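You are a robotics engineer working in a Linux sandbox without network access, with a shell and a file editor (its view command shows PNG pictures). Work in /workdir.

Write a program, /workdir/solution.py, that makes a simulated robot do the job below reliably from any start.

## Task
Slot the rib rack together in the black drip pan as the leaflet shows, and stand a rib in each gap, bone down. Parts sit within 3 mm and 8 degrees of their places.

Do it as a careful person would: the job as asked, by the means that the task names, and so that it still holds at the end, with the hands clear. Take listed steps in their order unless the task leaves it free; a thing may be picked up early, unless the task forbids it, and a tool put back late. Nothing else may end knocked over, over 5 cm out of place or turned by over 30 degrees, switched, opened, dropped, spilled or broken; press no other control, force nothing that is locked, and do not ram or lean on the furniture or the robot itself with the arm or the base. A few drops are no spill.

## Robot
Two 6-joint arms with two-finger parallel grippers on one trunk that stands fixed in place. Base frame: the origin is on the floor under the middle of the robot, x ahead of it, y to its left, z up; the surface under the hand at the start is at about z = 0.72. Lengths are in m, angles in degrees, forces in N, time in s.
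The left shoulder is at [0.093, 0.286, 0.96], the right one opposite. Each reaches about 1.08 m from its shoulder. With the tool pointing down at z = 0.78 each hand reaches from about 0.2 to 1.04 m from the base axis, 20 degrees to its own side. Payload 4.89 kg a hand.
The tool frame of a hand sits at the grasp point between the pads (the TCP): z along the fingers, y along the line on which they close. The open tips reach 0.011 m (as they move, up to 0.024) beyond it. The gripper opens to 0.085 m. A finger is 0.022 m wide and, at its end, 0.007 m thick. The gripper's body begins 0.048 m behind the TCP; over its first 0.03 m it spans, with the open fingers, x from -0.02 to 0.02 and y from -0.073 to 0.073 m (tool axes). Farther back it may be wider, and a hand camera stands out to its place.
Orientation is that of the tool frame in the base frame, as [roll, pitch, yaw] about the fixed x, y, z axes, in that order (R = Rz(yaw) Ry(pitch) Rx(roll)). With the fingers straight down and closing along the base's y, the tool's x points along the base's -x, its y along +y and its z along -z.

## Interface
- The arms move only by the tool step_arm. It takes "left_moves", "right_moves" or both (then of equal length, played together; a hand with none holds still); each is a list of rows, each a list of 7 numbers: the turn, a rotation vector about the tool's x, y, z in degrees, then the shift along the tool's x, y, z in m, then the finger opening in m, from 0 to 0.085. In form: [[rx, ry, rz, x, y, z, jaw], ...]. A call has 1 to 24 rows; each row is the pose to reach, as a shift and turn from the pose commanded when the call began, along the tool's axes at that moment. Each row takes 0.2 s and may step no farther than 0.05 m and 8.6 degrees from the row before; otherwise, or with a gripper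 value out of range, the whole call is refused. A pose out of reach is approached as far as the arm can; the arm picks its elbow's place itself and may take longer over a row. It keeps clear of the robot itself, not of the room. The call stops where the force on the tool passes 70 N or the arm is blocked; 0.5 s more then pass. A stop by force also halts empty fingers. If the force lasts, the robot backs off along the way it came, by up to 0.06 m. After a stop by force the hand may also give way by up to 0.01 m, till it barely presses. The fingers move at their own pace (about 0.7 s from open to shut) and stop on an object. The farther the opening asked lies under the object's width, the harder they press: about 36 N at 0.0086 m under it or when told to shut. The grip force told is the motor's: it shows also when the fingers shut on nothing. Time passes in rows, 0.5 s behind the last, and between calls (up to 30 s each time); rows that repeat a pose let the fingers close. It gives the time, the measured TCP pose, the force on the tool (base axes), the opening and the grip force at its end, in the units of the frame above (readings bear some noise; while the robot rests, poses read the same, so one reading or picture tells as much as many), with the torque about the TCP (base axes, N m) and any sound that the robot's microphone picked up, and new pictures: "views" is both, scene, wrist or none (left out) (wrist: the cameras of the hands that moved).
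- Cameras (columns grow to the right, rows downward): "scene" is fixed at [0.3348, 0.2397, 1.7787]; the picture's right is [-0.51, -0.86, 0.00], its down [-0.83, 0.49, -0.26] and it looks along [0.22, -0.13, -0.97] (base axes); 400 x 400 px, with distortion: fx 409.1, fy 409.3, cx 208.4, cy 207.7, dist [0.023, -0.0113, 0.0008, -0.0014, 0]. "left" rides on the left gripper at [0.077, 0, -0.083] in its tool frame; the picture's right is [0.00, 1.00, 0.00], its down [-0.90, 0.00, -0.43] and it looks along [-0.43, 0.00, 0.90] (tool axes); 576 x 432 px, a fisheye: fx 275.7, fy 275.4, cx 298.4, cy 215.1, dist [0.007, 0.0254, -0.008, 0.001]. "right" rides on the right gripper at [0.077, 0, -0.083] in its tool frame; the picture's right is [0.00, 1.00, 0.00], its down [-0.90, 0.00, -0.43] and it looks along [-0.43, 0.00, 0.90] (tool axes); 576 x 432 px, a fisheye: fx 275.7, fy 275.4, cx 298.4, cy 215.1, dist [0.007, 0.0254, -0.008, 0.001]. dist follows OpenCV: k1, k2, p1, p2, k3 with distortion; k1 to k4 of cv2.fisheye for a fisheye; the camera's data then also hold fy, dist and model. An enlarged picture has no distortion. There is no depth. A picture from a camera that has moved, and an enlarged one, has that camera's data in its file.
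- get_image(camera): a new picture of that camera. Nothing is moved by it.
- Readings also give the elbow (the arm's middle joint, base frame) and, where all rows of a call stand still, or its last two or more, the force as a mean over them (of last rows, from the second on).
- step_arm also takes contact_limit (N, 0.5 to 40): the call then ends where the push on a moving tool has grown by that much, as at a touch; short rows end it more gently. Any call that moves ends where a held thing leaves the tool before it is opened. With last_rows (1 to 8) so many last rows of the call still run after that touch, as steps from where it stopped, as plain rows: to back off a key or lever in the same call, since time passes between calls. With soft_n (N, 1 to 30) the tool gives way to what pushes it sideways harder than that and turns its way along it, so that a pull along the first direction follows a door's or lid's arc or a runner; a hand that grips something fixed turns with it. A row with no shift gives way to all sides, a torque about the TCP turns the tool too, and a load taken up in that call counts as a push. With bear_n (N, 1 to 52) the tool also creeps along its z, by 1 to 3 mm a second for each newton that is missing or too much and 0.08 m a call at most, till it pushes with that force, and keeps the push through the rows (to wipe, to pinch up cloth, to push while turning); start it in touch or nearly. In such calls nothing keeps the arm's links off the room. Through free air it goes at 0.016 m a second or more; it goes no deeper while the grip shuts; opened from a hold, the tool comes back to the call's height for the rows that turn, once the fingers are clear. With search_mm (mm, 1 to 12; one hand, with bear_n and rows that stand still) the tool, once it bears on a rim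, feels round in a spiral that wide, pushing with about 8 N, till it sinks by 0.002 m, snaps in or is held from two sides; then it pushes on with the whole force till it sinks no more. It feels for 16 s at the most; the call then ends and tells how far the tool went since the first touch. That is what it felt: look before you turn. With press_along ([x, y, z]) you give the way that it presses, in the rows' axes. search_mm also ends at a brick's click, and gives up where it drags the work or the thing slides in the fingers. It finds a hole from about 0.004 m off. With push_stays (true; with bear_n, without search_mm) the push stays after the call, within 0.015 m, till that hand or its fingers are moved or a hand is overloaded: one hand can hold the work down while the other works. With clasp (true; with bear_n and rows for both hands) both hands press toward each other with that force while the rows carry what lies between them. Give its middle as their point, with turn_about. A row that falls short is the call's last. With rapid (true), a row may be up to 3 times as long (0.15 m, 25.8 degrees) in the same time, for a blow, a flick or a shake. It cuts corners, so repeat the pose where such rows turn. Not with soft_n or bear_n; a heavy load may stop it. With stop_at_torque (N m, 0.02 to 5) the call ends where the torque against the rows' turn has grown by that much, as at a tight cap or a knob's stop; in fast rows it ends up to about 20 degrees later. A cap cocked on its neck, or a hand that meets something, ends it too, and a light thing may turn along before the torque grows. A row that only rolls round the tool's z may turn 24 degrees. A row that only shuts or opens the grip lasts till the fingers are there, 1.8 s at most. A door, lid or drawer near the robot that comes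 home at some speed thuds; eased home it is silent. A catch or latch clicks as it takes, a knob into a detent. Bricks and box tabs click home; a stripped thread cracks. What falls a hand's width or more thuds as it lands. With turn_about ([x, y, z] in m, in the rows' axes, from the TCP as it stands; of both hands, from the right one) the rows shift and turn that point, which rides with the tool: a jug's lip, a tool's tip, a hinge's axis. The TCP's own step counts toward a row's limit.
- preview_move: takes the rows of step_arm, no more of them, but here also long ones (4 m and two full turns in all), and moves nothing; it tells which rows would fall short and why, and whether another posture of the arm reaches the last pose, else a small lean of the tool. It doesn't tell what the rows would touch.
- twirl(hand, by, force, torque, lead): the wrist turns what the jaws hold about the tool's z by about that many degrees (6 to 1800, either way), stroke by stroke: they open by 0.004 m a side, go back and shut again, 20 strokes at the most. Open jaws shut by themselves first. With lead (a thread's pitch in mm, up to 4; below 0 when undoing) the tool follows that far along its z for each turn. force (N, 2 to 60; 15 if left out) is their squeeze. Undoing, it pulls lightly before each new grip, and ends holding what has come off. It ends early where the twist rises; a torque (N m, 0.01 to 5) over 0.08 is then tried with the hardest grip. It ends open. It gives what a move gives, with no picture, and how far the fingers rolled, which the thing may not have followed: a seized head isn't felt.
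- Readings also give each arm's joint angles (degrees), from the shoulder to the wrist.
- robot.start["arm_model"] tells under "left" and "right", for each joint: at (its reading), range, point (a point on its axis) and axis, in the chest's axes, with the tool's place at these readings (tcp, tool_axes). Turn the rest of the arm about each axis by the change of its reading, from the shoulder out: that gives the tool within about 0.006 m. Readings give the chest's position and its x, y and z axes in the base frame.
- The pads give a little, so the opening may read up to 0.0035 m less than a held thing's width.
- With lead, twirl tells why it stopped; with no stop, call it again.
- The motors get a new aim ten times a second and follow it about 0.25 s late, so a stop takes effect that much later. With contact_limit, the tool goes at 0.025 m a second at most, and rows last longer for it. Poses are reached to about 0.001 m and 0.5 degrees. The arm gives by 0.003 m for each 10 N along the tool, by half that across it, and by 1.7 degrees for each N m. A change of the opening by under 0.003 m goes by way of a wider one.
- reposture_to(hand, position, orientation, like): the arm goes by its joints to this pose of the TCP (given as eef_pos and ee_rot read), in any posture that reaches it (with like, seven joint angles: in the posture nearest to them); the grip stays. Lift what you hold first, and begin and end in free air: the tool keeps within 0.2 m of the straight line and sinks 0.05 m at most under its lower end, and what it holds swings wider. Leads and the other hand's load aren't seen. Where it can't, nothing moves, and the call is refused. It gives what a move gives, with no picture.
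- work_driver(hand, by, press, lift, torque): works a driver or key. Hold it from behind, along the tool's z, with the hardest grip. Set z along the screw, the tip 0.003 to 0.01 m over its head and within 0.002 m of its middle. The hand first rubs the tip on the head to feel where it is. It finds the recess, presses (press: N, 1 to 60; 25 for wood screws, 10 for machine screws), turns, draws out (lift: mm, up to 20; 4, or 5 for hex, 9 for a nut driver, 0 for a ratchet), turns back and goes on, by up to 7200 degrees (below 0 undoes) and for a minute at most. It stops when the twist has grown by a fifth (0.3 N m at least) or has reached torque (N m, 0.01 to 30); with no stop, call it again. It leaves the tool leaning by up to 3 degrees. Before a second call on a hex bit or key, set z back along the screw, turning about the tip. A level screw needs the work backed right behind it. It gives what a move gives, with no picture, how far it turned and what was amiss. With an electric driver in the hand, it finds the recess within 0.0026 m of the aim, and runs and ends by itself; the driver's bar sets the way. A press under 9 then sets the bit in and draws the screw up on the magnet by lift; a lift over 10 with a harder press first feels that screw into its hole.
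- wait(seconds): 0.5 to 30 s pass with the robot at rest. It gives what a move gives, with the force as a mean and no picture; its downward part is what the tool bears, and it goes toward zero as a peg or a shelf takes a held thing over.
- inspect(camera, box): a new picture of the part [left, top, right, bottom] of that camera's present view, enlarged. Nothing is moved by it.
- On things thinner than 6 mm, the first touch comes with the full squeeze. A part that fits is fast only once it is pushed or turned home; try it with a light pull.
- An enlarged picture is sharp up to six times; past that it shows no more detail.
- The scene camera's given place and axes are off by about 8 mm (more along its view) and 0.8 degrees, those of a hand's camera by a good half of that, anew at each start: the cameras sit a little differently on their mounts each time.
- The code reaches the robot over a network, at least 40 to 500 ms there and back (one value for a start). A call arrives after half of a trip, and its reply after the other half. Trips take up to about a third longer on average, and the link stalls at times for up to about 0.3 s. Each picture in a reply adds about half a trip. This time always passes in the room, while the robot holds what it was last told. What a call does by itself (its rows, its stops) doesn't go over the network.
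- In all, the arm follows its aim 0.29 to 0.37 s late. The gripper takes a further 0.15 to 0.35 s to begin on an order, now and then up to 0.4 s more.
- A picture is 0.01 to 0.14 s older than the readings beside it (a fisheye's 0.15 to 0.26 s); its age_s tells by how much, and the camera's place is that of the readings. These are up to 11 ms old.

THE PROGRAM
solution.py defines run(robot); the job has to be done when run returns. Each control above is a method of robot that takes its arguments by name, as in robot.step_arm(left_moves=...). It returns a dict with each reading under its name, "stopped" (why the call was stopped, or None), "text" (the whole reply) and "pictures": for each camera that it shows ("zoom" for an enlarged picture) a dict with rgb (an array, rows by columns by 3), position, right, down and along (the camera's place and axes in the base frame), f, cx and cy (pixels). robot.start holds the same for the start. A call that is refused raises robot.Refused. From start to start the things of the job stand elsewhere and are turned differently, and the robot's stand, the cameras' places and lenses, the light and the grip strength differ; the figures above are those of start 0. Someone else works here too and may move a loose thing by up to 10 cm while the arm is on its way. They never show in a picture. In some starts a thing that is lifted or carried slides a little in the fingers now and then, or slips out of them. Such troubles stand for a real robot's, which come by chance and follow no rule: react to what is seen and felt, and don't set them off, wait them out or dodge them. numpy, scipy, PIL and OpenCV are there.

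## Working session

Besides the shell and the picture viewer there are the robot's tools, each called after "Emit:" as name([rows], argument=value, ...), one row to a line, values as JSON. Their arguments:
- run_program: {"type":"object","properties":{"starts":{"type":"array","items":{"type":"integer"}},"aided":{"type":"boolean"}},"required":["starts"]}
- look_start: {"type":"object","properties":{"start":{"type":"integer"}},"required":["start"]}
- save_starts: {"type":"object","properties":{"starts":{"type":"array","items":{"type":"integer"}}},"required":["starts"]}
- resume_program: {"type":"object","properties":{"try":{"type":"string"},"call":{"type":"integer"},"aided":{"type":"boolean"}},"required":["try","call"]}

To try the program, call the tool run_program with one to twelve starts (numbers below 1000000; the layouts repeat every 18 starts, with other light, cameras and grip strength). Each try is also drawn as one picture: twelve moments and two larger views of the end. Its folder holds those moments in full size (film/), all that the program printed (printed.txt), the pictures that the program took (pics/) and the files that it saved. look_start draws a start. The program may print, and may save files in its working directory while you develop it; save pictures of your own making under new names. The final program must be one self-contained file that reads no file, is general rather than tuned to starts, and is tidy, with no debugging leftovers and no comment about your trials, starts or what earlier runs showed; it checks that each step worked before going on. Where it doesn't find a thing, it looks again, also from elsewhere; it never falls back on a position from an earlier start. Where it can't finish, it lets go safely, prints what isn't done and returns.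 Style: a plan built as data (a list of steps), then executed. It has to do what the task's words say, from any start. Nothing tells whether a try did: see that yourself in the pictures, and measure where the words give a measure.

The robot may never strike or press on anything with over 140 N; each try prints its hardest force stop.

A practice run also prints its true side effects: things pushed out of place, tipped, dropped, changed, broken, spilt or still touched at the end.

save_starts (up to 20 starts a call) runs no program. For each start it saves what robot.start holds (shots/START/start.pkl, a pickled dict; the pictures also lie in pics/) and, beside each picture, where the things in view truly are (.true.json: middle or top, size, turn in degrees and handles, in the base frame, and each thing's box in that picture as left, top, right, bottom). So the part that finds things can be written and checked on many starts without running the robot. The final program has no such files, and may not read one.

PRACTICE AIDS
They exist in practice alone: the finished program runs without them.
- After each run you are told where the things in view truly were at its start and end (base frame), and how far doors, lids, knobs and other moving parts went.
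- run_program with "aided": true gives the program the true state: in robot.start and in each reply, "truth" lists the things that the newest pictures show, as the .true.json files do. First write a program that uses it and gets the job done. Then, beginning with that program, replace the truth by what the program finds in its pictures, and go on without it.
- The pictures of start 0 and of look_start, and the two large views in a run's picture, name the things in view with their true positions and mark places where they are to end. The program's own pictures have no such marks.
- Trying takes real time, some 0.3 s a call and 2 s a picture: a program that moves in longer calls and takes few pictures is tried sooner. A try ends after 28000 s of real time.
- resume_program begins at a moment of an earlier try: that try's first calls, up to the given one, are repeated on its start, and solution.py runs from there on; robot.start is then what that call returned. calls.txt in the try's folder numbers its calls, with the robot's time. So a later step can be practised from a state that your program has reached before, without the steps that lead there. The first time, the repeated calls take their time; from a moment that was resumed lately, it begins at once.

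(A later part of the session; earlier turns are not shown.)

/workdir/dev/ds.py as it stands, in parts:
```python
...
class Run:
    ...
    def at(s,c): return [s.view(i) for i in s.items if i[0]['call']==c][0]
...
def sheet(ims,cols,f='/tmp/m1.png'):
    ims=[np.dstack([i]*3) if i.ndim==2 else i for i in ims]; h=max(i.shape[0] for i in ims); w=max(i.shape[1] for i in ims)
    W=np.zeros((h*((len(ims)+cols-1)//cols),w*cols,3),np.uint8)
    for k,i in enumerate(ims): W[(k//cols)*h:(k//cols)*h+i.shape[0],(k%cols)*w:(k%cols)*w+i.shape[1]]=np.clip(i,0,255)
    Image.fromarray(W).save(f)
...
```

Emit:
run_program(starts=[108,110,113,120,122,125], aided=true)

```text
start 108: the program ran to its end; ended at 645 s after 350 calls; force stops 0; side effects: none; picture: runs/020_start108/film.png
truly, at the start (base frame, m): long slotted rail middle [0.68, 0.251, 0.746], turned 2.0 degrees; long slotted rail middle [0.678, 0.286, 0.746], turned 2.0 degrees; divider plate middle [0.601, 0.318, 0.76], turned 2.0 degrees; divider plate middle [0.753, 0.324, 0.76], turned 2.0 degrees; divider plate middle [0.6, 0.353, 0.76], turned 2.0 degrees; divider plate middle [0.752, 0.359, 0.76], turned 2.0 degrees; divider plate middle [0.598, 0.388, 0.76], turned 2.0 degrees; rubbed beef rib middle [0.6, -0.238, 0.75], turned -92.0 degrees; rubbed beef rib middle [0.67, -0.243, 0.75], turned -97.0 degrees; rubbed beef rib middle [0.74, -0.248, 0.75], turned -93.0 degrees; rubbed beef rib middle [0.809, -0.253, 0.75], turned -96.0 degrees; grooved plate stand middle [0.677, 0.321, 0.73], turned -88.0 degrees; black drip pan middle [0.71, 0.043, 0.732], turned -90.0 degrees; white rib tray middle [0.705, -0.245, 0.727], turned -94.0 degrees; glaze cup middle [0.63, -0.396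, 0.735], turned -90.0 degrees; slaw cup middle [0.75, -0.396, 0.735], turned -90.0 degrees
truly, at the end (base frame, m): long slotted rail middle [0.745, 0.044, 0.742], turned 90.0 degrees; long slotted rail middle [0.675, 0.044, 0.742], turned -90.0 degrees; divider plate middle [0.709, 0.154, 0.762], turned 0.0 degrees; divider plate middle [0.709, 0.099, 0.762], turned 0.0 degrees; divider plate middle [0.709, 0.043, 0.762], turned 0.0 degrees; divider plate middle [0.71, -0.066, 0.762], turned 0.0 degrees; divider plate middle [0.709, -0.011, 0.762], turned 0.0 degrees; rubbed beef rib middle [0.71, 0.074, 0.786], turned -179.0 degrees; rubbed beef rib middle [0.709, 0.125, 0.786], turned 180.0 degrees; rubbed beef rib middle [0.708, 0.018, 0.786], turned 180.0 degrees; rubbed beef rib middle [0.809, -0.253, 0.75], turned -96.0 degrees; black drip pan middle [0.71, 0.043, 0.732], turned -90.0 degrees; white rib tray middle [0.705, -0.245, 0.727], turned -94.0 degrees; rib rack leaflet middle [1.013, 0.118, 0.853], turned -108.0 degrees; grooved plate stand middle [0.677, 0.321, 0.73], turned -88.0 degrees; slaw cup middle [0.75, -0.396, 0.735], turned -90.0 degrees
truly, parts that move: brown takeaway box lid flap turns from 90 (shut) to 0 (open) degrees: 0 at the start, 0 to 0 on the way, 0 at the end; brown takeaway box left lid wing turns from 90 (shut) to 0 (open) degrees: 0 at the start, 0 to 0 on the way, 0 at the end; brown takeaway box left back ear turns from 90 (shut) to 0 (open) degrees: 0 at the start, 0 to 0 on the way, 0 at the end; brown takeaway box lid turns from 90 (shut) to 0 (open) degrees: 0 at the start, 0 to 0 on the way, 0 at the end
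ed(rib.pose)] * (tilt(rib.pose) > 130)
                                                ~~~~~~~~~~~~~~~~~~~~~^~~~~~~~~~~~~~~~~~~~~~~~
TypeError: can't multiply sequence by non-int of type 'numpy.bool'

start 110: the program ran to its end; ended at 773 s after 414 calls; force stops 0; side effects: none; picture: runs/020_start110/film.png
truly, at the start (base frame, m): long slotted rail middle [0.775, 0.209, 0.746], turned 6.0 degrees; long slotted rail middle [0.772, 0.244, 0.746], turned 6.0 degrees; divider plate middle [0.692, 0.271, 0.76], turned 6.0 degrees; divider plate middle [0.844, 0.287, 0.76], turned 6.0 degrees; divider plate middle [0.689, 0.306, 0.76], turned 6.0 degrees; divider plate middle [0.84, 0.321, 0.76], turned 6.0 degrees; divider plate middle [0.685, 0.341, 0.76], turned 6.0 degrees; rubbed beef rib middle [0.569, -0.327, 0.746], turned -85.0 degrees; rubbed beef rib middle [0.727, -0.294, 0.75], turned -96.0 degrees; rubbed beef rib middle [0.946, -0.226, 0.746], turned -90.0 degrees; rubbed beef rib middle [0.867, -0.302, 0.75], turned -95.0 degrees; grooved plate stand middle [0.768, 0.279, 0.73], turned -84.0 degrees; white rib tray middle [0.762, -0.296, 0.727], turned -93.0 degrees; glaze cup middle [0.68, -0.446, 0.735], turned -90.0 degrees; slaw cup middle [0.8, -0.446, 0.735], turned -90.0 degrees; black drip pan middle [0.76, -0.007, 0.732], turned -90.0 degrees
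truly, at the end (base frame, m): long slotted rail middle [0.794, -0.008, 0.742], turned 90.0 degrees; long slotted rail middle [0.724, -0.007, 0.742], turned 90.0 degrees; divider plate middle [0.76, 0.103, 0.762], turned 0.0 degrees; divider plate middle [0.759, -0.063, 0.762], turned 0.0 degrees; divider plate middle [0.759, 0.047, 0.762], turned 0.0 degrees; divider plate middle [0.759, -0.117, 0.762], turned 0.0 degrees; divider plate middle [0.76, -0.007, 0.762], turned 0.0 degrees; rubbed beef rib middle [0.76, -0.035, 0.786], turned 0.0 degrees; rubbed beef rib middle [0.76, 0.02, 0.786], turned 180.0 degrees; rubbed beef rib middle [0.946, -0.226, 0.746], turned -90.0 degrees; rubbed beef rib middle [0.761, 0.077, 0.786], turned 180.0 degrees; black drip pan middle [0.759, -0.008, 0.732], turned -90.0 degrees; white rib tray middle [0.762, -0.296, 0.727], turned -93.0 degrees; rib rack leaflet middle [1.121, -0.005, 0.853], turned -88.0 degrees; grooved plate stand middle [0.762, 0.293, 0.73], turned -85.0 degrees; slaw cup middle [0.8, -0.446, 0.735], turned -90.0 degrees
truly, parts that move: brown takeaway box lid flap turns from 90 (shut) to 0 (open) degrees: 0 at the start, 0 to 0 on the way, 0 at the end; brown takeaway box left lid wing turns from 90 (shut) to 0 (open) degrees: 0 at the start, 0 to 0 on the way, 0 at the end; brown takeaway box left back ear turns from 90 (shut) to 0 (open) degrees: 0 at the start, 0 to 0 on the way, 0 at the end; brown takeaway box lid turns from 90 (shut) to 0 (open) degrees: 0 at the start, 0 to 0 on the way, 0 at the end
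ed(rib.pose)] * (tilt(rib.pose) > 130)
                                                ~~~~~~~~~~~~~~~~~~~~~^~~~~~~~~~~~~~~~~~~~~~~~
TypeError: can't multiply sequence by non-int of type 'numpy.bool'

start 113: the program ran to its end; ended at 587 s after 324 calls; force stops 0; side effects: none; picture: runs/020_start113/film.png
truly, at the start (base frame, m): long slotted rail middle [0.754, 0.141, 0.746], turned 1.0 degrees; long slotted rail middle [0.753, 0.176, 0.746], turned 1.0 degrees; divider plate middle [0.677, 0.21, 0.76], turned 1.0 degrees; divider plate middle [0.829, 0.213, 0.76], turned 1.0 degrees; divider plate middle [0.676, 0.245, 0.76], turned 1.0 degrees; divider plate middle [0.828, 0.248, 0.76], turned 1.0 degrees; divider plate middle [0.675, 0.28, 0.76], turned 1.0 degrees; rubbed beef rib middle [0.668, -0.338, 0.75], turned -85.0 degrees; rubbed beef rib middle [1.002, -0.261, 0.746], turned 125.0 degrees; rubbed beef rib middle [0.772, -0.349, 0.75], turned -87.0 degrees; rubbed beef rib middle [0.842, -0.346, 0.75], turned -90.0 degrees; grooved plate stand middle [0.753, 0.211, 0.73], turned -89.0 degrees; black drip pan middle [0.76, -0.057, 0.732], turned -90.0 degrees; white rib tray middle [0.737, -0.35, 0.727], turned -88.0 degrees; glaze cup middle [0.68, -0.496, 0.735], turned -90.0 degrees
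truly, at the end (base frame, m): long slotted rail middle [0.795, -0.061, 0.742], turned -89.0 degrees; long slotted rail middle [0.725, -0.062, 0.742], turned 91.0 degrees; divider plate middle [0.758, 0.049, 0.762], turned 1.0 degrees; divider plate middle [0.759, -0.006, 0.762], turned 1.0 degrees; divider plate middle [0.76, -0.061, 0.762], turned 1.0 degrees; divider plate middle [0.76, -0.117, 0.762], turned 1.0 degrees; divider plate middle [0.762, -0.172, 0.762], turned 1.0 degrees; rubbed beef rib middle [0.758, 0.021, 0.786], turned 1.0 degrees; rubbed beef rib middle [1.002, -0.261, 0.746], turned 125.0 degrees; rubbed beef rib middle [0.76, -0.031, 0.786], turned 2.0 degrees; rubbed beef rib middle [0.76, -0.089, 0.786], turned 1.0 degrees; black drip pan middle [0.76, -0.062, 0.732], turned -89.0 degrees; white rib tray middle [0.737, -0.35, 0.727], turned -88.0 degrees; rib rack leaflet middle [1.059, 0.057, 0.853], turned -102.0 degrees; grooved plate stand middle [0.752, 0.216, 0.73], turned -90.0 degrees; slaw cup middle [0.8, -0.496, 0.735], turned -90.0 degrees
truly, parts that move: brown takeaway box lid flap turns from 90 (shut) to 0 (open) degrees: 0 at the start, 0 to 0 on the way, 0 at the end; brown takeaway box left lid wing turns from 90 (shut) to 0 (open) degrees: 0 at the start, 0 to 0 on the way, 0 at the end
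ed(rib.pose)] * (tilt(rib.pose) > 130)
                                                ~~~~~~~~~~~~~~~~~~~~~^~~~~~~~~~~~~~~~~~~~~~~~
TypeError: can't multiply sequence by non-int of type 'numpy.bool'

start 120: the program ran to its end; ended at 739 s after 390 calls; force stops 0; side effects: none; picture: runs/020_start120/film.png
truly, at the start (base frame, m): long slotted rail middle [0.812, 0.207, 0.746], turned -2.0 degrees; long slotted rail middle [0.813, 0.242, 0.746], turned -2.0 degrees; divider plate middle [0.738, 0.279, 0.76], turned -2.0 degrees; divider plate middle [0.89, 0.274, 0.76], turned -2.0 degrees; divider plate middle [0.739, 0.314, 0.76], turned -2.0 degrees; divider plate middle [0.891, 0.309, 0.76], turned -2.0 degrees; divider plate middle [0.74, 0.349, 0.76], turned -2.0 degrees; rubbed beef rib middle [0.645, -0.292, 0.75], turned -88.0 degrees; rubbed beef rib middle [0.73, -0.286, 0.75], turned 99.0 degrees; rubbed beef rib middle [0.943, -0.175, 0.746], turned -2.0 degrees; rubbed beef rib middle [0.855, -0.292, 0.75], turned -92.0 degrees; grooved plate stand middle [0.814, 0.277, 0.73], turned -92.0 degrees; black drip pan middle [0.76, -0.007, 0.732], turned -90.0 degrees; white rib tray middle [0.75, -0.292, 0.727], turned -90.0 degrees
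truly, at the end (base frame, m): long slotted rail middle [0.793, -0.007, 0.742], turned 90.0 degrees; long slotted rail middle [0.723, -0.007, 0.742], turned -90.0 degrees; divider plate middle [0.757, 0.103, 0.762], turned 0.0 degrees; divider plate middle [0.758, -0.062, 0.762], turned 0.0 degrees; divider plate middle [0.758, 0.048, 0.762], turned 0.0 degrees; divider plate middle [0.758, -0.117, 0.762], turned 0.0 degrees; divider plate middle [0.758, -0.007, 0.762], turned 0.0 degrees; rubbed beef rib middle [0.759, -0.034, 0.786], turned 0.0 degrees; rubbed beef rib middle [0.758, 0.075, 0.786], turned -179.0 degrees; rubbed beef rib middle [0.759, -0.09, 0.786], turned 0.0 degrees; rubbed beef rib middle [0.758, 0.019, 0.786], turned -180.0 degrees; brown takeaway box left lid wing middle [0.627, -0.643, 0.721], turned to 0.0 degrees (shut 90.0, open 0.0); glaze cup middle [0.68, -0.446, 0.735], turned -90.0 degrees; brown takeaway box left back ear middle [0.617, -0.755, 0.721], turned to 0.0 degrees (shut 90.0, open 0.0)
truly, parts that move: brown takeaway box lid flap turns from 90 (shut) to 0 (open) degrees: 0 at the start, 0 to 0 on the way, 0 at the end; brown takeaway box left lid wing turns from 90 (shut) to 0 (open) degrees: 0 at the start, 0 to 0 on the way, 0 at the end; brown takeaway box left back ear turns from 90 (shut) to 0 (open) degrees: 0 at the start, 0 to 0 on the way, 0 at the end

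start 122: the program ran to its end; ended at 567 s after 364 calls; force stops 0; side effects: none; picture: runs/020_start122/film.png
truly, at the start (base frame, m): long slotted rail middle [0.706, 0.202, 0.746], turned -4.0 degrees; long slotted rail middle [0.709, 0.237, 0.746], turned -4.0 degrees; divider plate middle [0.635, 0.277, 0.76], turned -4.0 degrees; divider plate middle [0.787, 0.266, 0.76], turned -4.0 degrees; divider plate middle [0.638, 0.312, 0.76], turned -4.0 degrees; divider plate middle [0.79, 0.301, 0.76], turned -4.0 degrees; divider plate middle [0.641, 0.347, 0.76], turned -4.0 degrees; rubbed beef rib middle [0.627, -0.296, 0.75], turned -88.0 degrees; rubbed beef rib middle [0.77, -0.302, 0.75], turned 23.0 degrees; rubbed beef rib middle [0.929, 0.049, 0.746], turned 73.0 degrees; rubbed beef rib middle [0.959, -0.281, 0.746], turned 109.0 degrees; grooved plate stand middle [0.711, 0.271, 0.73], turned -94.0 degrees; black drip pan middle [0.76, -0.007, 0.732], turned -90.0 degrees; white rib tray middle [0.732, -0.296, 0.727], turned -90.0 degrees
truly, at the end (base frame, m): long slotted rail middle [0.795, -0.006, 0.742], turned 90.0 degrees; long slotted rail middle [0.725, -0.006, 0.742], turned -90.0 degrees; divider plate middle [0.76, 0.104, 0.762], turned 0.0 degrees; divider plate middle [0.76, 0.048, 0.762], turned 0.0 degrees; divider plate middle [0.76, -0.006, 0.762], turned 0.0 degrees; divider plate middle [0.76, -0.116, 0.762], turned 0.0 degrees; divider plate middle [0.76, -0.062, 0.762], turned 0.0 degrees; rubbed beef rib middle [0.76, 0.022, 0.786], turned -1.0 degrees; rubbed beef rib middle [0.761, 0.075, 0.786], turned 0.0 degrees; rubbed beef rib middle [0.762, -0.088, 0.786], turned 0.0 degrees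; rubbed beef rib middle [0.761, -0.033, 0.786], turned 179.0 degrees; brown takeaway box left lid wing middle [0.627, -0.643, 0.721], turned to 0.0 degrees (shut 90.0, open 0.0); glaze cup middle [0.68, -0.446, 0.735], turned -90.0 degrees; brown takeaway box left back ear middle [0.617, -0.755, 0.721], turned to 0.0 degrees (shut 90.0, open 0.0)
truly, parts that move: brown takeaway box lid flap turns from 90 (shut) to 0 (open) degrees: 0 at the start, 0 to 0 on the way, 0 at the end; brown takeaway box left lid wing turns from 90 (shut) to 0 (open) degrees: 0 at the start, 0 to 0 on the way, 0 at the end; brown takeaway box left back ear turns from 90 (shut) to 0 (open) degrees: 0 at the start, 0 to 0 on the way, 0 at the end; brown takeaway box lid turns from 90 (shut) to 0 (open) degrees: 0 at the start, 0 to 0 on the way, 0 at the end; brown takeaway box right lid wing turns from 90 (shut) to 0 (open) degrees: 0 at the start, 0 to 0 on the way, 0 at the end

start 125: the program ran to its end; ended at 658 s after 374 calls; force stops 0; side effects: none; picture: runs/020_start125/film.png
truly, at the start (base frame, m): long slotted rail middle [0.716, 0.207, 0.746], turned -3.0 degrees; long slotted rail middle [0.718, 0.242, 0.746], turned -3.0 degrees; divider plate middle [0.644, 0.281, 0.76], turned -3.0 degrees; divider plate middle [0.795, 0.272, 0.76], turned -3.0 degrees; divider plate middle [0.646, 0.316, 0.76], turned -3.0 degrees; divider plate middle [0.798, 0.307, 0.76], turned -3.0 degrees; divider plate middle [0.648, 0.351, 0.76], turned -3.0 degrees; rubbed beef rib middle [0.684, -0.316, 0.75], turned -101.0 degrees; rubbed beef rib middle [0.913, -0.062, 0.746], turned 101.0 degrees; rubbed beef rib middle [0.808, -0.305, 0.75],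 turned -88.0 degrees; rubbed beef rib middle [0.865, -0.315, 0.75], turned 95.0 degrees; grooved plate stand middle [0.72, 0.277, 0.73], turned -93.0 degrees; white rib tray middle [0.773, -0.306, 0.727], turned -89.0 degrees; glaze cup middle [0.68, -0.446, 0.735], turned -90.0 degrees; black drip pan middle [0.76, -0.007, 0.732], turned -90.0 degrees
truly, at the end (base frame, m): long slotted rail middle [0.795, -0.006, 0.742], turned 90.0 degrees; long slotted rail middle [0.725, -0.006, 0.742], turned 90.0 degrees; divider plate middle [0.76, 0.104, 0.762], turned 0.0 degrees; divider plate middle [0.76, 0.049, 0.762], turned 0.0 degrees; divider plate middle [0.76, -0.006, 0.762], turned 0.0 degrees; divider plate middle [0.76, -0.116, 0.762], turned 0.0 degrees; divider plate middle [0.761, -0.061, 0.762], turned 0.0 degrees; rubbed beef rib middle [0.76, 0.077, 0.786], turned -180.0 degrees; rubbed beef rib middle [0.76, -0.088, 0.786], turned -180.0 degrees; rubbed beef rib middle [0.76, -0.034, 0.786], turned 0.0 degrees; rubbed beef rib middle [0.76, 0.021, 0.786], turned 0.0 degrees; brown takeaway box left lid wing middle [0.627, -0.643, 0.721], turned to 0.0 degrees (shut 90.0, open 0.0); glaze cup middle [0.68, -0.446, 0.735], turned -90.0 degrees; brown takeaway box left back ear middle [0.617, -0.755, 0.721], turned to 0.0 degrees (shut 90.0, open 0.0)
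truly, parts that move: brown takeaway box lid flap turns from 90 (shut) to 0 (open) degrees: 0 at the start, 0 to 0 on the way, 0 at the end; brown takeaway box left lid wing turns from 90 (shut) to 0 (open) degrees: 0 at the start, 0 to 0 on the way, 0 at the end; brown takeaway box left back ear turns from 90 (shut) to 0 (open) degrees: 0 at the start, 0 to 0 on the way, 0 at the end; brown takeaway box lid turns from 90 (shut) to 0 (open) degrees: 0 at the start, 0 to 0 on the way, 0 at the end
```

```bash
cd /workdir; for s in 108 110 113; do echo == $s; python3 dev/lg.py 020_start$s | grep -v -e confirm -e check_pan -e locate_pan -e close_on -e work_in -e ' lower ' | cut -c1-220 | tail -32; done
```

```text
== 108
26 48 calibrate 1468 None
44 89 locate_plates [0.6768 0.3201 0.7305] rrddddd
44 89 survey 4 [0.9915 0.0321 0.8379]
55 103 take rail left left [0.6783 0.2506 0.746 ] 0.2298
77 156 feel_height rail 1 in its clips -0.0002
88 172 take rail left left [0.6768 0.2856 0.746 ] 1.8489
110 223 feel_height rail 2 in its clips 0.0
122 243 take divider right right [0.6016 0.3184 0.76  ] 0.6651
134 265 feel_height divider 1 across the rails -0.0001
145 279 take divider right right [0.7548 0.3244 0.76  ] 5.045
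166 322 feel_height divider 2 across the rails -0.0001
178 342 take divider left left [0.5995 0.3528 0.76  ] 0.714
189 363 feel_height divider 3 across the rails -0.0001
200 377 take divider left left [0.5976 0.3882 0.76  ] 0.365
221 423 feel_height divider 4 across the rails -0.0001
228 443 shove [0.7505 0.3577 0.76  ] left [-0.1599 -0.0056 -0.    ] 2.9141
234 453 locate_plates [0.6763 0.3212 0.7305] d
234 453 gather divider 0 0
245 469 take divider left left [0.597  0.3534 0.76  ] 0.3845
256 491 feel_height divider 5 across the rails -0.0003
263 504 locate_ribs 4 [(0.67, -0.242, 0.748, 0), (0.804, -0.255, 0.753, 90), (0.74, -0.248, 0.748, 0), (0.601, -0.236, 0.748, 0)]
272 520 take rib right right [ 0.6691 -0.2416  0.7482] 0.2058
315 588 take rib right right [ 0.5992 -0.2364  0.7478] 0.2186
334 620 take rib right right [ 0.7388 -0.2467  0.7476] 2.5141
350 645 crash        ~~~~~~~~~~~~~~~~~~~~~^~~~~~~~~~~~~~~~~~~~~~~~ TypeError: can't multiply sequence by non-int of type 'numpy.bool' 
== 110
125 271 take rail right None [ 0.7253 -0.0071  0.7448] 0.448
129 275 take rail right None [ 0.7249 -0.0295  0.7448] 0.448
133 280 take rail right None [ 0.7249 -0.0615  0.7448] 0.4468
141 289 take rail right None [ 0.7248 -0.0828  0.7448] 0.4473
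152 303 take rail right right [ 0.7248 -0.0897  0.7448] 0.4475
163 320 feel_height rail 2 in its clips 0.008
167 324 take rail right None [ 0.7253 -0.0297  0.75  ] 0.4482
178 338 take rail right right [ 0.7253 -0.0324  0.75  ] 0.448
200 388 feel_height rail 2 in its clips -0.0003
211 404 take divider right right [0.6931 0.2723 0.76  ] 0.3749
222 423 feel_height divider 1 across the rails 0.0
233 437 take divider right right [0.6899 0.3072 0.76  ] 1.4548
244 457 feel_height divider 2 across the rails -0.0001
256 478 take divider left left [0.686  0.3416 0.76  ] 1.7548
267 499 feel_height divider 3 across the rails -0.0002
273 516 shove [0.8433 0.2861 0.76  ] left [-0.1592 -0.0155 -0.    ] 3.1749
279 528 locate_plates [0.7643 0.2807 0.7305] dd
279 528 gather divider 0 0
291 551 take divider right right [0.7639 0.2879 0.76  ] 2.556
302 571 feel_height divider 4 across the rails -0.0001
310 597 shove [0.8351 0.3248 0.76  ] left [-0.189  -0.0199 -0.    ] 3.3759
316 609 locate_plates [0.7634 0.2863 0.7305] d
316 609 gather divider 0 0
327 624 take divider left left [0.6612 0.3179 0.76  ] 1.4553
338 647 feel_height divider 5 across the rails -0.0002
345 660 locate_ribs 3 [(0.728, -0.294, 0.749, 0), (0.947, -0.225, 0.747, 0), (0.869, -0.303, 0.747, 0)]
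351 669 locate_ribs 3 [(0.728, -0.294, 0.749, 0), (0.868, -0.303, 0.749, 0), (0.943, -0.225, 0.751, 90)]
357 681 locate_ribs 4 [(0.57, -0.328, 0.746, 0), (0.728, -0.296, 0.749, 0), (0.868, -0.303, 0.749, 0), (0.95, -0.227, 0.745, 0)]
366 696 take rib right right [ 0.8665 -0.302   0.7488] 0.2098
385 726 take rib right right [ 0.7267 -0.2945  0.7492] 0.2113
404 756 take rib right right [ 0.5694 -0.3279  0.7458] 0.2159
414 772 crash        ~~~~~~~~~~~~~~~~~~~~~^~~~~~~~~~~~~~~~~~~~~~~~ TypeError: can't multiply sequence by non-int of type 'numpy.bool' 
== 113
26 50 calibrate 1587 None
32 68 locate_plates [0.7535 0.2097 0.7305] rrddddd
32 68 survey 4 [ 1.0512 -0.003   0.8379]
43 83 take rail left left [0.7532 0.1412 0.746 ] 0.4576
66 142 feel_height rail 1 in its clips -0.0001
78 163 take rail right right [0.7526 0.1763 0.746 ] 3.1932
100 229 feel_height rail 2 in its clips -0.0001
111 245 take raised Dropped()
117 251 locate_plates [0.7521 0.2101 0.7305] ddddd
117 251 gather divider 0 0
128 266 take divider right right [0.6782 0.2157 0.76  ] 0.0037
148 310 feel_height divider 1 across the rails -0.0001
159 324 take divider right right [0.8288 0.2142 0.76  ] 2.2438
170 344 feel_height divider 2 across the rails 0.0001
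181 358 take divider right right [0.6776 0.2529 0.76  ] 0.3638
192 379 feel_height divider 3 across the rails -0.0001
203 394 take divider right right [0.829  0.2514 0.76  ] 3.2438
214 415 feel_height divider 4 across the rails -0.0003
225 430 take divider right right [0.6761 0.2861 0.76  ] 0.3638
236 452 feel_height divider 5 across the rails 0.0
242 459 locate_ribs 4 [(0.842, -0.345, 0.749, 0), (1.001, -0.262, 0.745, 0), (0.667, -0.338, 0.75, 0), (0.772, -0.349, 0.748, 0)]
248 468 locate_ribs 4 [(0.998, -0.263, 0.747, 0), (0.668, -0.337, 0.749, 0), (0.772, -0.349, 0.748, 0), (0.843, -0.347, 0.748, 0)]
257 483 take rib right right [ 0.6678 -0.3389  0.7488] 0.2158
276 510 take rib right right [0.7569 0.0218 0.786 ] 0.0037
295 539 take rib right right [ 0.7721 -0.3498  0.7483] 0.2187
314 570 take rib right right [ 0.8424 -0.3474  0.7483] 0.2252
324 586 crash        ~~~~~~~~~~~~~~~~~~~~~^~~~~~~~~~~~~~~~~~~~~~~~ TypeError: can't multiply sequence by non-int of type 'numpy.bool' 
```

```bash
cd /workdir && python3 dev/lg.py 020_start110 70 200 rail | grep -v -e confirm -e check_pan  | cut -c1-230 | awk '$1>=74' | head -120
```

```text
74 165.6 l go travel [0.7669, 0.1968, 0.9095] [179.9, 0.0, 179.8] w 0.0851 F [0.9, -0.2, 0.5]  
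75 pic l look view_from 
76 169.3 l go travel [0.6568, 0.3356, 0.9151] [-179.7, 20.0, 179.9] w 0.0851 F [0.5, 0.3, -0.1]  
77 pic l look view_from 
78 172.8 l go travel [0.7386, 0.2022, 0.9213] [179.8, 0.3, -179.9] w 0.0851 F [-0.1, -0.2, -0.5]  
79 pic l look view_from 
79 173 locate_plates [0.7688 0.2774 0.7305] rddddd
79 173 gather rail 0 0
80 177.8 l go park [0.3594, 0.3777, 1.0459] [-179.8, 0.3, -179.9] w 0.0851 F [0.6, 0.1, 0.8]  
81 183.2 r go travel [0.7589, 0.1583, 0.858] [-179.8, 24.3, -174.2] w 0.0505 F [0.3, -0.5, 0.2]  
82 pic r look take 
83 185.2 r go travel [0.76, 0.2474, 0.8585] [-179.8, 24.2, -174.3] w 0.0505 F [0.0, 0.5, 0.5]  
84 pic r look take 
84 185 take rail right None [0.805  0.2501 0.746 ] 4.9595
85 187.4 r go travel [0.7689, 0.1579, 0.8587] [-179.8, 24.2, -174.3] w 0.0505 F [0.2, 0.3, -0.1]  
86 pic r look take 
87 189.4 r go travel [0.7696, 0.2459, 0.8577] [-179.8, 24.2, -174.3] w 0.0505 F [-0.8, -0.5, 0.0]  
88 pic r look take 
89 191.4 r take fetch_plate [0.7703, 0.2474, 0.8126] [-179.8, 24.2, -174.3] w 0.0184 F [-0.1, -0.1, -0.3]  
90 pic r look take 
91 192.7 r close_on take [0.7703, 0.2473, 0.8064] [-179.8, 24.2, -174.3] w 0.0184 F [0.2, 0.0, 0.5]  
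92 194.9 r close_on take [0.7699, 0.2481, 0.7711] [-179.8, 24.2, -174.3] w 0.0184 F [-0.5, 0.0, -0.5]  
93 196.5 r set_jaw close_on [0.7705, 0.2461, 0.7713] [-179.6, 24.0, -174.3] w 0.0032 F [0.5, -3.8, 0.3]  (0.699, 0.238, 0.746, 6.0, 0)
93 196 close_on rail right True 0.0032 [ 0.5 -3.8  0.3]
94 197.8 r lift take [0.7706, 0.2473, 0.7897] [180.0, 24.3, -174.8] w 0.0028 F [1.4, 0.2, -2.3]  (0.699, 0.24, 0.763, 5.0, 1)
95 199.2 r go travel [0.7711, 0.2474, 0.8769] [180.0, 24.2, -174.8] w 0.0028 F [0.0, -0.5, -2.6]  (0.699, 0.241, 0.85, 5.0, 1)
95 199 take rail right right [0.8059 0.2505 0.746 ] 5.8372
96 203.0 r go travel [0.7247, -0.0429, 0.8788] [179.7, 24.4, -90.6] w 0.0028 F [0.6, -0.6, -2.9]  (0.724, -0.115, 0.851, 89.0, 2)
97 pic r look lower 
98 204.3 r go travel [0.7251, -0.0434, 0.8786] [179.9, 24.2, -90.5] w 0.0028 F [0.3, 0.1, -2.5]  (0.724, -0.116, 0.851, 90.0, 2)
99 205.5 r go travel [0.7254, -0.0415, 0.8034] [180.0, 23.6, -90.4] w 0.0028 F [0.8, 1.2, -0.5]  (0.725, -0.114, 0.784, 90.0, 5)
100 207.1 r lower insert [0.7235, -0.0424, 0.7892] [-179.9, 24.1, -90.1] w 0.003 F [0.5, 0.0, -0.5]  (0.724, -0.114, 0.776, 90.0, 9)
101 209.2 r lower insert [0.7247, -0.0431, 0.7785] [179.8, 24.2, -90.7] w 0.003 F [0.5, 0.4, 0.0] STOP (0.724, -0.115, 0.769, 90.0, 12)
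101 209 lower rail 2 in its clips [ 0.7245 -0.0428  0.7673] [ 0.0002 -0.0003  0.0112]
102 212.0 r bear_down work_in [0.7249, -0.0431, 0.7784] [179.8, 24.2, -90.7] w 0.003 F [-1.6, -0.2, 6.5]  
103 228.9 r bear_down work_in [0.7249, -0.0429, 0.7781] [-179.9, 24.6, -90.1] w 0.0029 F [-0.8, 4.5, 8.5]  (0.724, -0.114, 0.769, 89.0, 12)
103 229 work_in 4 0.0108
104 230.7 r set_jaw let_go [0.7249, -0.0432, 0.7782] [179.9, 24.7, -90.3] w 0.0122 F [-0.2, -0.3, -0.7]  
105 232.1 r let_go insert [0.7243, -0.0445, 0.81] [179.8, 24.0, -90.8] w 0.0122 F [1.1, 0.3, 0.5]  
106 233.3 r insert fit_plate [0.7239, -0.0436, 0.8595] [179.8, 24.0, -90.8] w 0.0122 F [0.2, -0.4, 0.3]  
107 237.5 r go travel [0.7544, -0.0068, 0.9686] [-179.9, -0.3, -179.9] w 0.0852 F [0.7, 0.0, 0.2]  
108 pic r look view_from 
109 239.9 r go travel [0.6452, -0.0578, 0.9321] [164.2, 27.2, 172.5] w 0.0852 F [-0.2, 0.2, 0.1]  
110 pic r look view_from 
111 242.8 r go travel [0.7222, 0.0792, 0.9476] [-157.6, 7.5, -177.0] w 0.0852 F [-0.5, -0.5, 0.7]  
112 pic r look view_from 
112 243 locate_pan [ 0.7597 -0.0076  0.732 ]
113 247.9 r feel_height insert [0.7246, 0.0074, 0.9477] [180.0, -0.1, -90.3] w 0.0 F [0.6, -0.7, 0.0]  
114 253.5 r feel_height insert [0.7244, 0.0072, 0.876] [180.0, -0.1, -90.3] w 0.0 F [-0.8, 0.1, -0.5]  
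115 259.1 r feel_height insert [0.7245, 0.006, 0.8053] [180.0, -0.1, -90.3] w 0.0 F [0.1, 0.6, 0.9]  
116 261.6 r feel_height insert [0.7249, 0.0067, 0.7867] [180.0, -0.1, -90.3] w 0.0 F [-0.3, 0.3, 0.9] STOP 
117 263.0 r feel_height insert [0.7254, 0.0055, 0.8687] [180.0, -0.1, -90.3] w 0.0 F [-0.4, 0.3, -0.4]  
117 263 feel_height rail 2 in its clips 0.0028
118 265.0 r go travel [0.7241, -0.0969, 0.8564] [180.0, -0.1, -90.3] w 0.0503 F [-0.4, 0.4, -0.6]  
119 pic r look take 
120 267.1 r go travel [0.7238, -0.0085, 0.8575] [180.0, -0.1, -90.3] w 0.05 F [0.8, 0.5, -0.9]  
121 pic r look take 
122 269.0 r take fetch_plate [0.7248, 0.0004, 0.8089] [-179.9, -0.1, -90.8] w 0.0181 F [-0.2, -0.5, 0.1]  
123 pic r look take 
124 270.3 r take fetch_plate [0.7251, -0.0075, 0.809] [-179.9, 0.0, -90.8] w 0.0181 F [0.2, -0.6, 0.3]  
125 271.4 r take fetch_plate [0.7248, -0.0074, 0.8571] [-179.9, -0.1, -90.3] w 0.0181 F [-0.4, 0.3, -0.6]  
125 271 take rail right None [ 0.7253 -0.0071  0.7448] 0.448
126 273.3 r go travel [0.7258, -0.0974, 0.8565] [-179.9, -0.1, -90.3] w 0.0499 F [0.7, -0.1, -0.1]  
127 pic r look take 
128 275.4 r go travel [0.7256, -0.0083, 0.8558] [-180.0, -0.1, -90.3] w 0.0499 F [-0.2, 0.5, -0.2]  
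129 pic r look take 
129 275 take rail right None [ 0.7249 -0.0295  0.7448] 0.448
130 277.5 r go travel [0.7261, -0.12, 0.8553] [-180.0, -0.1, -90.8] w 0.0499 F [0.3, 0.5, 1.0]  
131 pic r look take 
132 279.6 r go travel [0.726, -0.0289, 0.8568] [-180.0, -0.1, -90.7] w 0.0499 F [-0.7, 0.8, -0.3]  
133 pic r look take 
133 280 take rail right None [ 0.7249 -0.0615  0.7448] 0.4468
134 281.9 r go travel [0.7242, -0.151, 0.8588] [-179.9, -0.1, -90.8] w 0.0499 F [0.0, -0.4, -0.6]  
135 pic r look take 
136 284.0 r go travel [0.7238, -0.0599, 0.8573] [-180.0, -0.1, -90.8] w 0.0499 F [-0.9, -0.7, 0.8]  
137 pic r look take 
138 285.9 r take fetch_plate [0.7253, -0.0516, 0.8094] [179.9, -0.1, -90.3] w 0.0178 F [-0.1, 0.5, 0.6]  
139 pic r look take 
140 287.6 r take fetch_plate [0.7256, -0.0817, 0.8089] [180.0, -0.1, -90.8] w 0.0178 F [0.5, -0.1, -0.5]  
141 288.8 r take fetch_plate [0.7251, -0.0817, 0.8577] [180.0, -0.1, -90.8] w 0.0178 F [0.4, 0.1, -0.8]  
141 289 take rail right None [ 0.7248 -0.0828  0.7448] 0.4473
142 290.6 r go travel [0.7258, -0.1725, 0.8563] [180.0, -0.1, -90.8] w 0.0502 F [-0.2, -0.2, 0.1]  
143 pic r look take 
144 292.7 r go travel [0.7242, -0.0816, 0.8561] [179.9, -0.1, -90.8] w 0.05 F [-0.4, -0.4, -0.1]  
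145 pic r look take 
146 294.6 r take fetch_plate [0.7242, -0.0897, 0.8083] [180.0, -0.1, -90.8] w 0.0185 F [0.3, -1.0, 0.2]  
147 pic r look take 
148 296.1 r close_on take [0.7241, -0.0901, 0.8029] [-180.0, -0.1, -90.3] w 0.0185 F [-1.0, -0.2, -0.2]  
149 298.2 r close_on take [0.7251, -0.089, 0.7686] [179.9, -0.1, -90.3] w 0.0185 F [-0.4, -0.2, -0.8]  
150 299.8 r set_jaw close_on [0.7251, -0.0889, 0.7687] [180.0, -0.1, -90.4] w 0.0031 F [0.4, -0.1, 0.5]  (0.725, -0.114, 0.769, 89.0, 12)
150 300 close_on rail right True 0.0031 [ 0.4 -0.1  0.5]
151 301.2 r lift take [0.725, -0.0902, 0.7881] [179.9, 0.0, -90.3] w 0.0028 F [0.6, 0.9, -2.8]  (0.725, -0.116, 0.788, 90.0, 12)
152 302.6 r go travel [0.7249, -0.09, 0.8756] [179.9, 0.0, -90.3] w 0.0028 F [0.5, -0.1, -2.2]  (0.725, -0.116, 0.876, 90.0, 12)
152 303 take rail right right [ 0.7248 -0.0897  0.7448] 0.4475
153 304.3 r go travel [0.7244, -0.0069, 0.8761] [180.0, 0.0, -90.3] w 0.0028 F [1.2, 1.0, -2.9]  (0.724, -0.032, 0.876, 90.0, 12)
154 pic r look lower 
155 305.6 r go travel [0.7245, -0.0069, 0.8765] [180.0, 0.0, -90.3] w 0.0028 F [-0.6, 0.8, -1.8]  
156 306.8 r go travel [0.7231, -0.0074, 0.8033] [180.0, 0.0, -90.3] w 0.0028 F [0.1, -0.9, -1.9]  (0.723, -0.033, 0.803, 90.0, 12)
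157 308.4 r lower insert [0.7241, -0.0068, 0.7883] [180.0, 0.0, -90.3] w 0.0028 F [0.5, 0.1, -2.1]  (0.724, -0.032, 0.788, 90.0, 12)
158 311.0 r lower insert [0.7254, -0.0065, 0.766] [180.0, 0.4, -90.3] w 0.0028 F [-0.6, 0.0, -0.7]  (0.725, -0.032, 0.766, 90.0, 10)
158 311 lower rail 2 in its clips [ 0.7246 -0.0068  0.7659] [0.0008 0.0003 0.0001]
158 311 work_in 4 0.0001
159 312.8 r set_jaw let_go [0.7254, -0.0065, 0.765] [-179.9, -0.1, -90.3] w 0.0122 F [0.5, 0.3, 0.0]  (0.725, -0.034, 0.752, 90.0, 4)
160 314.4 r let_go insert [0.7249, -0.0068, 0.8008] [-179.9, -0.1, -90.3] w 0.0122 F [-0.4, -0.1, 0.1]  
161 316.0 r feel_height insert [0.7248, 0.0064, 0.8141] [-179.9, -0.1, -90.3] w 0.0 F [-0.1, -0.2, 0.0]  
162 318.8 r feel_height insert [0.7252, 0.0064, 0.7919] [-179.9, -0.1, -90.3] w 0.0 F [-0.5, 0.8, 0.9] STOP 
163 320.0 r feel_height insert [0.7239, 0.0059, 0.8659] [-179.8, -0.1, -90.3] w 0.0 F [0.2, 0.0, 0.2]  
163 320 feel_height rail 2 in its clips 0.008
164 321.9 r go travel [0.7231, -0.0982, 0.8595] [179.7, 0.0, -90.3] w 0.0502 F [-0.4, 0.1, 0.3]  
165 pic r look take 
166 324.0 r go travel [0.7246, -0.0093, 0.8578] [-180.0, 0.0, -90.2] w 0.0502 F [-0.2, 0.4, 0.0]  
167 pic r look take 
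167 324 take rail right None [ 0.7253 -0.0297  0.75  ] 0.4482
168 326.1 r go travel [0.7254, -0.1193, 0.8584] [-179.9, 0.1, -90.7] w 0.0502 F [-0.6, -0.2, -0.3]  
169 pic r look take 
170 328.2 r go travel [0.7282, -0.0289, 0.8566] [-179.9, 0.1, -90.7] w 0.0502 F [0.4, -0.1, -0.2]  
171 pic r look take 
172 330.1 r take fetch_plate [0.7277, -0.0308, 0.8129] [-179.9, 0.1, -90.7] w 0.0181 F [-0.2, 0.1, -0.2]  
173 pic r look take 
174 331.4 r close_on take [0.7267, -0.031, 0.807] [-179.9, 0.1, -90.7] w 0.0181 F [-0.8, -0.7, 0.7]  
```

```bash
cd /workdir && python3 dev/lg.py 020_start110 30 92 rail | cut -c1-200 | awk '$1>=30' | grep -v ' pic ' | head -60; cd dev; python3 - <<'EOF'
from ds import *
r=Run('020_start110')
ims=[r.at(c).rgb for c in (75,79,82,84,88,90)]
sheet(ims,3)
EOF
```

```text
31 68.7 l go travel [0.739, 0.2041, 0.9182] [179.8, -0.3, -179.8] w 0.085 F [0.7, 0.0, 0.1]  
32 69 locate_plates [0.769  0.2776 0.7305] rrddddd
32 69 survey 3 [ 1.1225 -0.0018  0.8379]
33 71.4 l go travel [0.7739, 0.1189, 0.8552] [180.0, -0.1, -174.3] w 0.0504 F [0.4, -1.2, -0.1]  
35 73.4 l go travel [0.7761, 0.2099, 0.8559] [-179.9, -0.1, -174.3] w 0.0504 F [0.4, 0.2, 0.1]  
36 73 confirm rail 0.0002 [0.7754 0.2094 0.746 ]
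37 75.3 l take fetch_plate [0.775, 0.2109, 0.8095] [180.0, -0.1, -174.3] w 0.0183 F [0.0, 0.7, -0.2]  
38 75 confirm rail 0.0003 [0.7753 0.2092 0.746 ]
39 76.6 l close_on take [0.7755, 0.2097, 0.8034] [180.0, -0.1, -174.3] w 0.0183 F [-0.1, 0.3, -0.3]  
40 78.8 l close_on take [0.7759, 0.2091, 0.7704] [180.0, -0.1, -174.3] w 0.0183 F [0.1, 1.4, 0.8]  
41 80.4 l set_jaw close_on [0.776, 0.2091, 0.7702] [180.0, 0.0, -174.3] w 0.0028 F [-0.4, -0.3, 1.5]  
41 80 close_on rail left True 0.0028 [-0.4 -0.3  1.5]
42 82.0 l lift take [0.7757, 0.2093, 0.7895] [180.0, -0.1, -174.3] w 0.0028 F [0.1, 0.2, -2.2]  (0.775, 0.209, 0.765, 6.0, 0)
43 83.4 l go travel [0.7745, 0.2078, 0.8768] [180.0, -0.1, -174.3] w 0.0028 F [-0.2, 1.1, -2.7]  (0.773, 0.208, 0.848, 6.0, 0)
43 83 take rail left left [0.7753 0.2092 0.746 ] 0.29
44 87.2 l go travel [0.7955, -0.0046, 0.8775] [-179.9, 0.1, -90.3] w 0.0028 F [0.1, -0.7, -2.8]  (0.795, -0.006, 0.848, 90.0, 0)
45 87 check_pan [ 0.7611 -0.007   0.732 ]
46 88.5 l go travel [0.7956, -0.0056, 0.878] [-179.9, 0.1, -90.4] w 0.0028 F [0.0, 0.2, -2.0]  (0.796, -0.007, 0.849, 90.0, 0)
47 89.6 l go travel [0.7965, -0.0059, 0.8028] [-179.9, 0.1, -90.4] w 0.0028 F [-0.1, -0.3, -1.2]  (0.796, -0.007, 0.774, 90.0, 0)
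48 91.3 l lower insert [0.7968, -0.0067, 0.7873] [180.0, 0.0, -90.0] w 0.0028 F [-0.9, -0.4, -1.7]  (0.797, -0.008, 0.758, 90.0, 0)
49 92.8 l lower insert [0.7967, -0.0067, 0.7871] [180.0, 0.1, -89.9] w 0.0028 F [0.1, -0.8, -3.1] STOP 
49 93 lower rail 1 in its clips [ 0.7961 -0.0063  0.7662] [ 0.0006 -0.0004  0.0209]
50 95.6 l bear_down work_in [0.7961, -0.0059, 0.779] [179.9, -0.1, -89.8] w 0.0028 F [-3.5, 4.6, 5.7]  (0.796, -0.007, 0.75, 90.0, 4)
51 98.7 l bear_down work_in [0.7947, -0.0062, 0.7712] [-178.8, 2.3, -90.0] w 0.0028 F [-0.4, 0.7, 0.7] STOP (0.795, -0.006, 0.742, 90.0, 1)
52 104.7 l bear_down work_in [0.7932, -0.0079, 0.771] [-178.5, 2.6, -90.4] w 0.003 F [-0.9, -0.5, -0.9] STOP (0.794, -0.008, 0.742, 90.0, 2)
52 105 work_in 4 0.0048
53 106.5 l set_jaw let_go [0.7933, -0.0077, 0.7711] [-178.4, 2.5, -90.3] w 0.012 F [0.3, -0.8, -0.6]  (0.795, -0.008, 0.742, 90.0, 0)
54 107.9 l let_go insert [0.7931, -0.0077, 0.8065] [-178.4, 2.5, -90.3] w 0.012 F [0.0, -0.9, -0.1]  
55 109.1 l insert fit_plate [0.7946, -0.0086, 0.8564] [-178.4, 2.5, -90.3] w 0.012 F [0.3, 0.2, -0.7]  
56 113.1 l go travel [0.7555, -0.0067, 0.969] [179.9, 0.3, 179.7] w 0.0852 F [0.6, -1.1, 0.4]  
58 115.5 l go travel [0.6442, -0.0552, 0.932] [164.5, 27.0, 172.7] w 0.0852 F [0.7, 0.1, 0.3]  
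60 118.4 l go travel [0.7237, 0.0804, 0.9503] [-157.8, 7.5, -177.2] w 0.0852 F [0.0, -0.2, 0.0]  
61 118 locate_pan [ 0.7598 -0.0072  0.732 ]
62 123.5 l feel_height insert [0.7944, 0.006, 0.9488] [179.9, -0.1, -90.5] w 0.0 F [-0.4, 0.1, 0.4]  
63 129.1 l feel_height insert [0.7947, 0.0069, 0.8783] [180.0, -0.1, -90.5] w 0.0 F [-0.5, -0.3, 0.1]  
64 134.7 l feel_height insert [0.7941, 0.0065, 0.8062] [179.9, -0.1, -90.5] w 0.0 F [0.8, 0.0, 0.3]  
65 137.5 l feel_height insert [0.795, 0.007, 0.7839] [179.9, -0.1, -90.5] w 0.0 F [0.0, -0.3, 1.1] STOP (0.795, -0.008, 0.742, 90.0, 1)
66 138.9 l feel_height insert [0.7918, 0.0069, 0.8673] [180.0, -0.1, -90.5] w 0.0 F [-0.2, 0.2, 0.5]  (0.794, -0.008, 0.742, 90.0, 0)
66 139 feel_height rail 1 in its clips 0.0
67 147.0 l go travel [0.8013, 0.1939, 0.8575] [-179.9, -21.7, 115.7] w 0.0 F [0.0, -1.4, -0.1]  
68 150.2 l go travel [0.9233, 0.2477, 0.8554] [-179.9, -28.3, 70.5] w 0.0 F [0.7, -0.5, 0.0]  
69 151.2 l shove fetch_plate [0.9239, 0.2473, 0.8169] [-180.0, -28.4, 70.6] w 0.0 F [-0.3, -0.5, -0.1]  
70 153.9 l shove fetch_plate [0.9241, 0.2493, 0.7706] [179.8, -28.0, 70.7] w 0.0 F [0.1, 0.4, -0.4]  
71 158.4 l shove fetch_plate [0.8458, 0.242, 0.7708] [179.5, -28.0, 70.7] w 0.0 F [-0.1, -0.1, 1.1] STOP (0.698, 0.238, 0.746, 6.0, 6)
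72 159.4 l shove fetch_plate [0.8512, 0.2425, 0.7696] [-179.7, -28.0, 70.4] w 0.0 F [-0.1, 1.0, 0.9]  
73 160.8 l shove fetch_plate [0.8503, 0.2422, 0.8618] [180.0, -28.0, 70.4] w 0.0 F [-0.5, -0.3, 0.1]  
73 161 shove [0.7722 0.2443 0.746 ] left [-0.1095 -0.0106 -0.    ] 3.8639
74 165.6 l go travel [0.7669, 0.1968, 0.9095] [179.9, 0.0, 179.8] w 0.0851 F [0.9, -0.2, 0.5]  
76 169.3 l go travel [0.6568, 0.3356, 0.9151] [-179.7, 20.0, 179.9] w 0.0851 F [0.5, 0.3, -0.1]  
78 172.8 l go travel [0.7386, 0.2022, 0.9213] [179.8, 0.3, -179.9] w 0.0851 F [-0.1, -0.2, -0.5]  
79 173 locate_plates [0.7688 0.2774 0.7305] rddddd
79 173 gather rail 0 0
80 177.8 l go park [0.3594, 0.3777, 1.0459] [-179.8, 0.3, -179.9] w 0.0851 F [0.6, 0.1, 0.8]  
81 183.2 r go travel [0.7589, 0.1583, 0.858] [-179.8, 24.3, -174.2] w 0.0505 F [0.3, -0.5, 0.2]  
83 185.2 r go travel [0.76, 0.2474, 0.8585] [-179.8, 24.2, -174.3] w 0.0505 F [0.0, 0.5, 0.5]  
84 185 confirm rail 0.0234 [0.805  0.2501 0.746 ]
84 185 take rail right None [0.805  0.2501 0.746 ] 4.9595
85 187.4 r go travel [0.7689, 0.1579, 0.8587] [-179.8, 24.2, -174.3] w 0.0505 F [0.2, 0.3, -0.1]  
87 189.4 r go travel [0.7696, 0.2459, 0.8577] [-179.8, 24.2, -174.3] w 0.0505 F [-0.8, -0.5, 0.0]  
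88 189 confirm rail 0.001 [0.806  0.2506 0.746 ]
```

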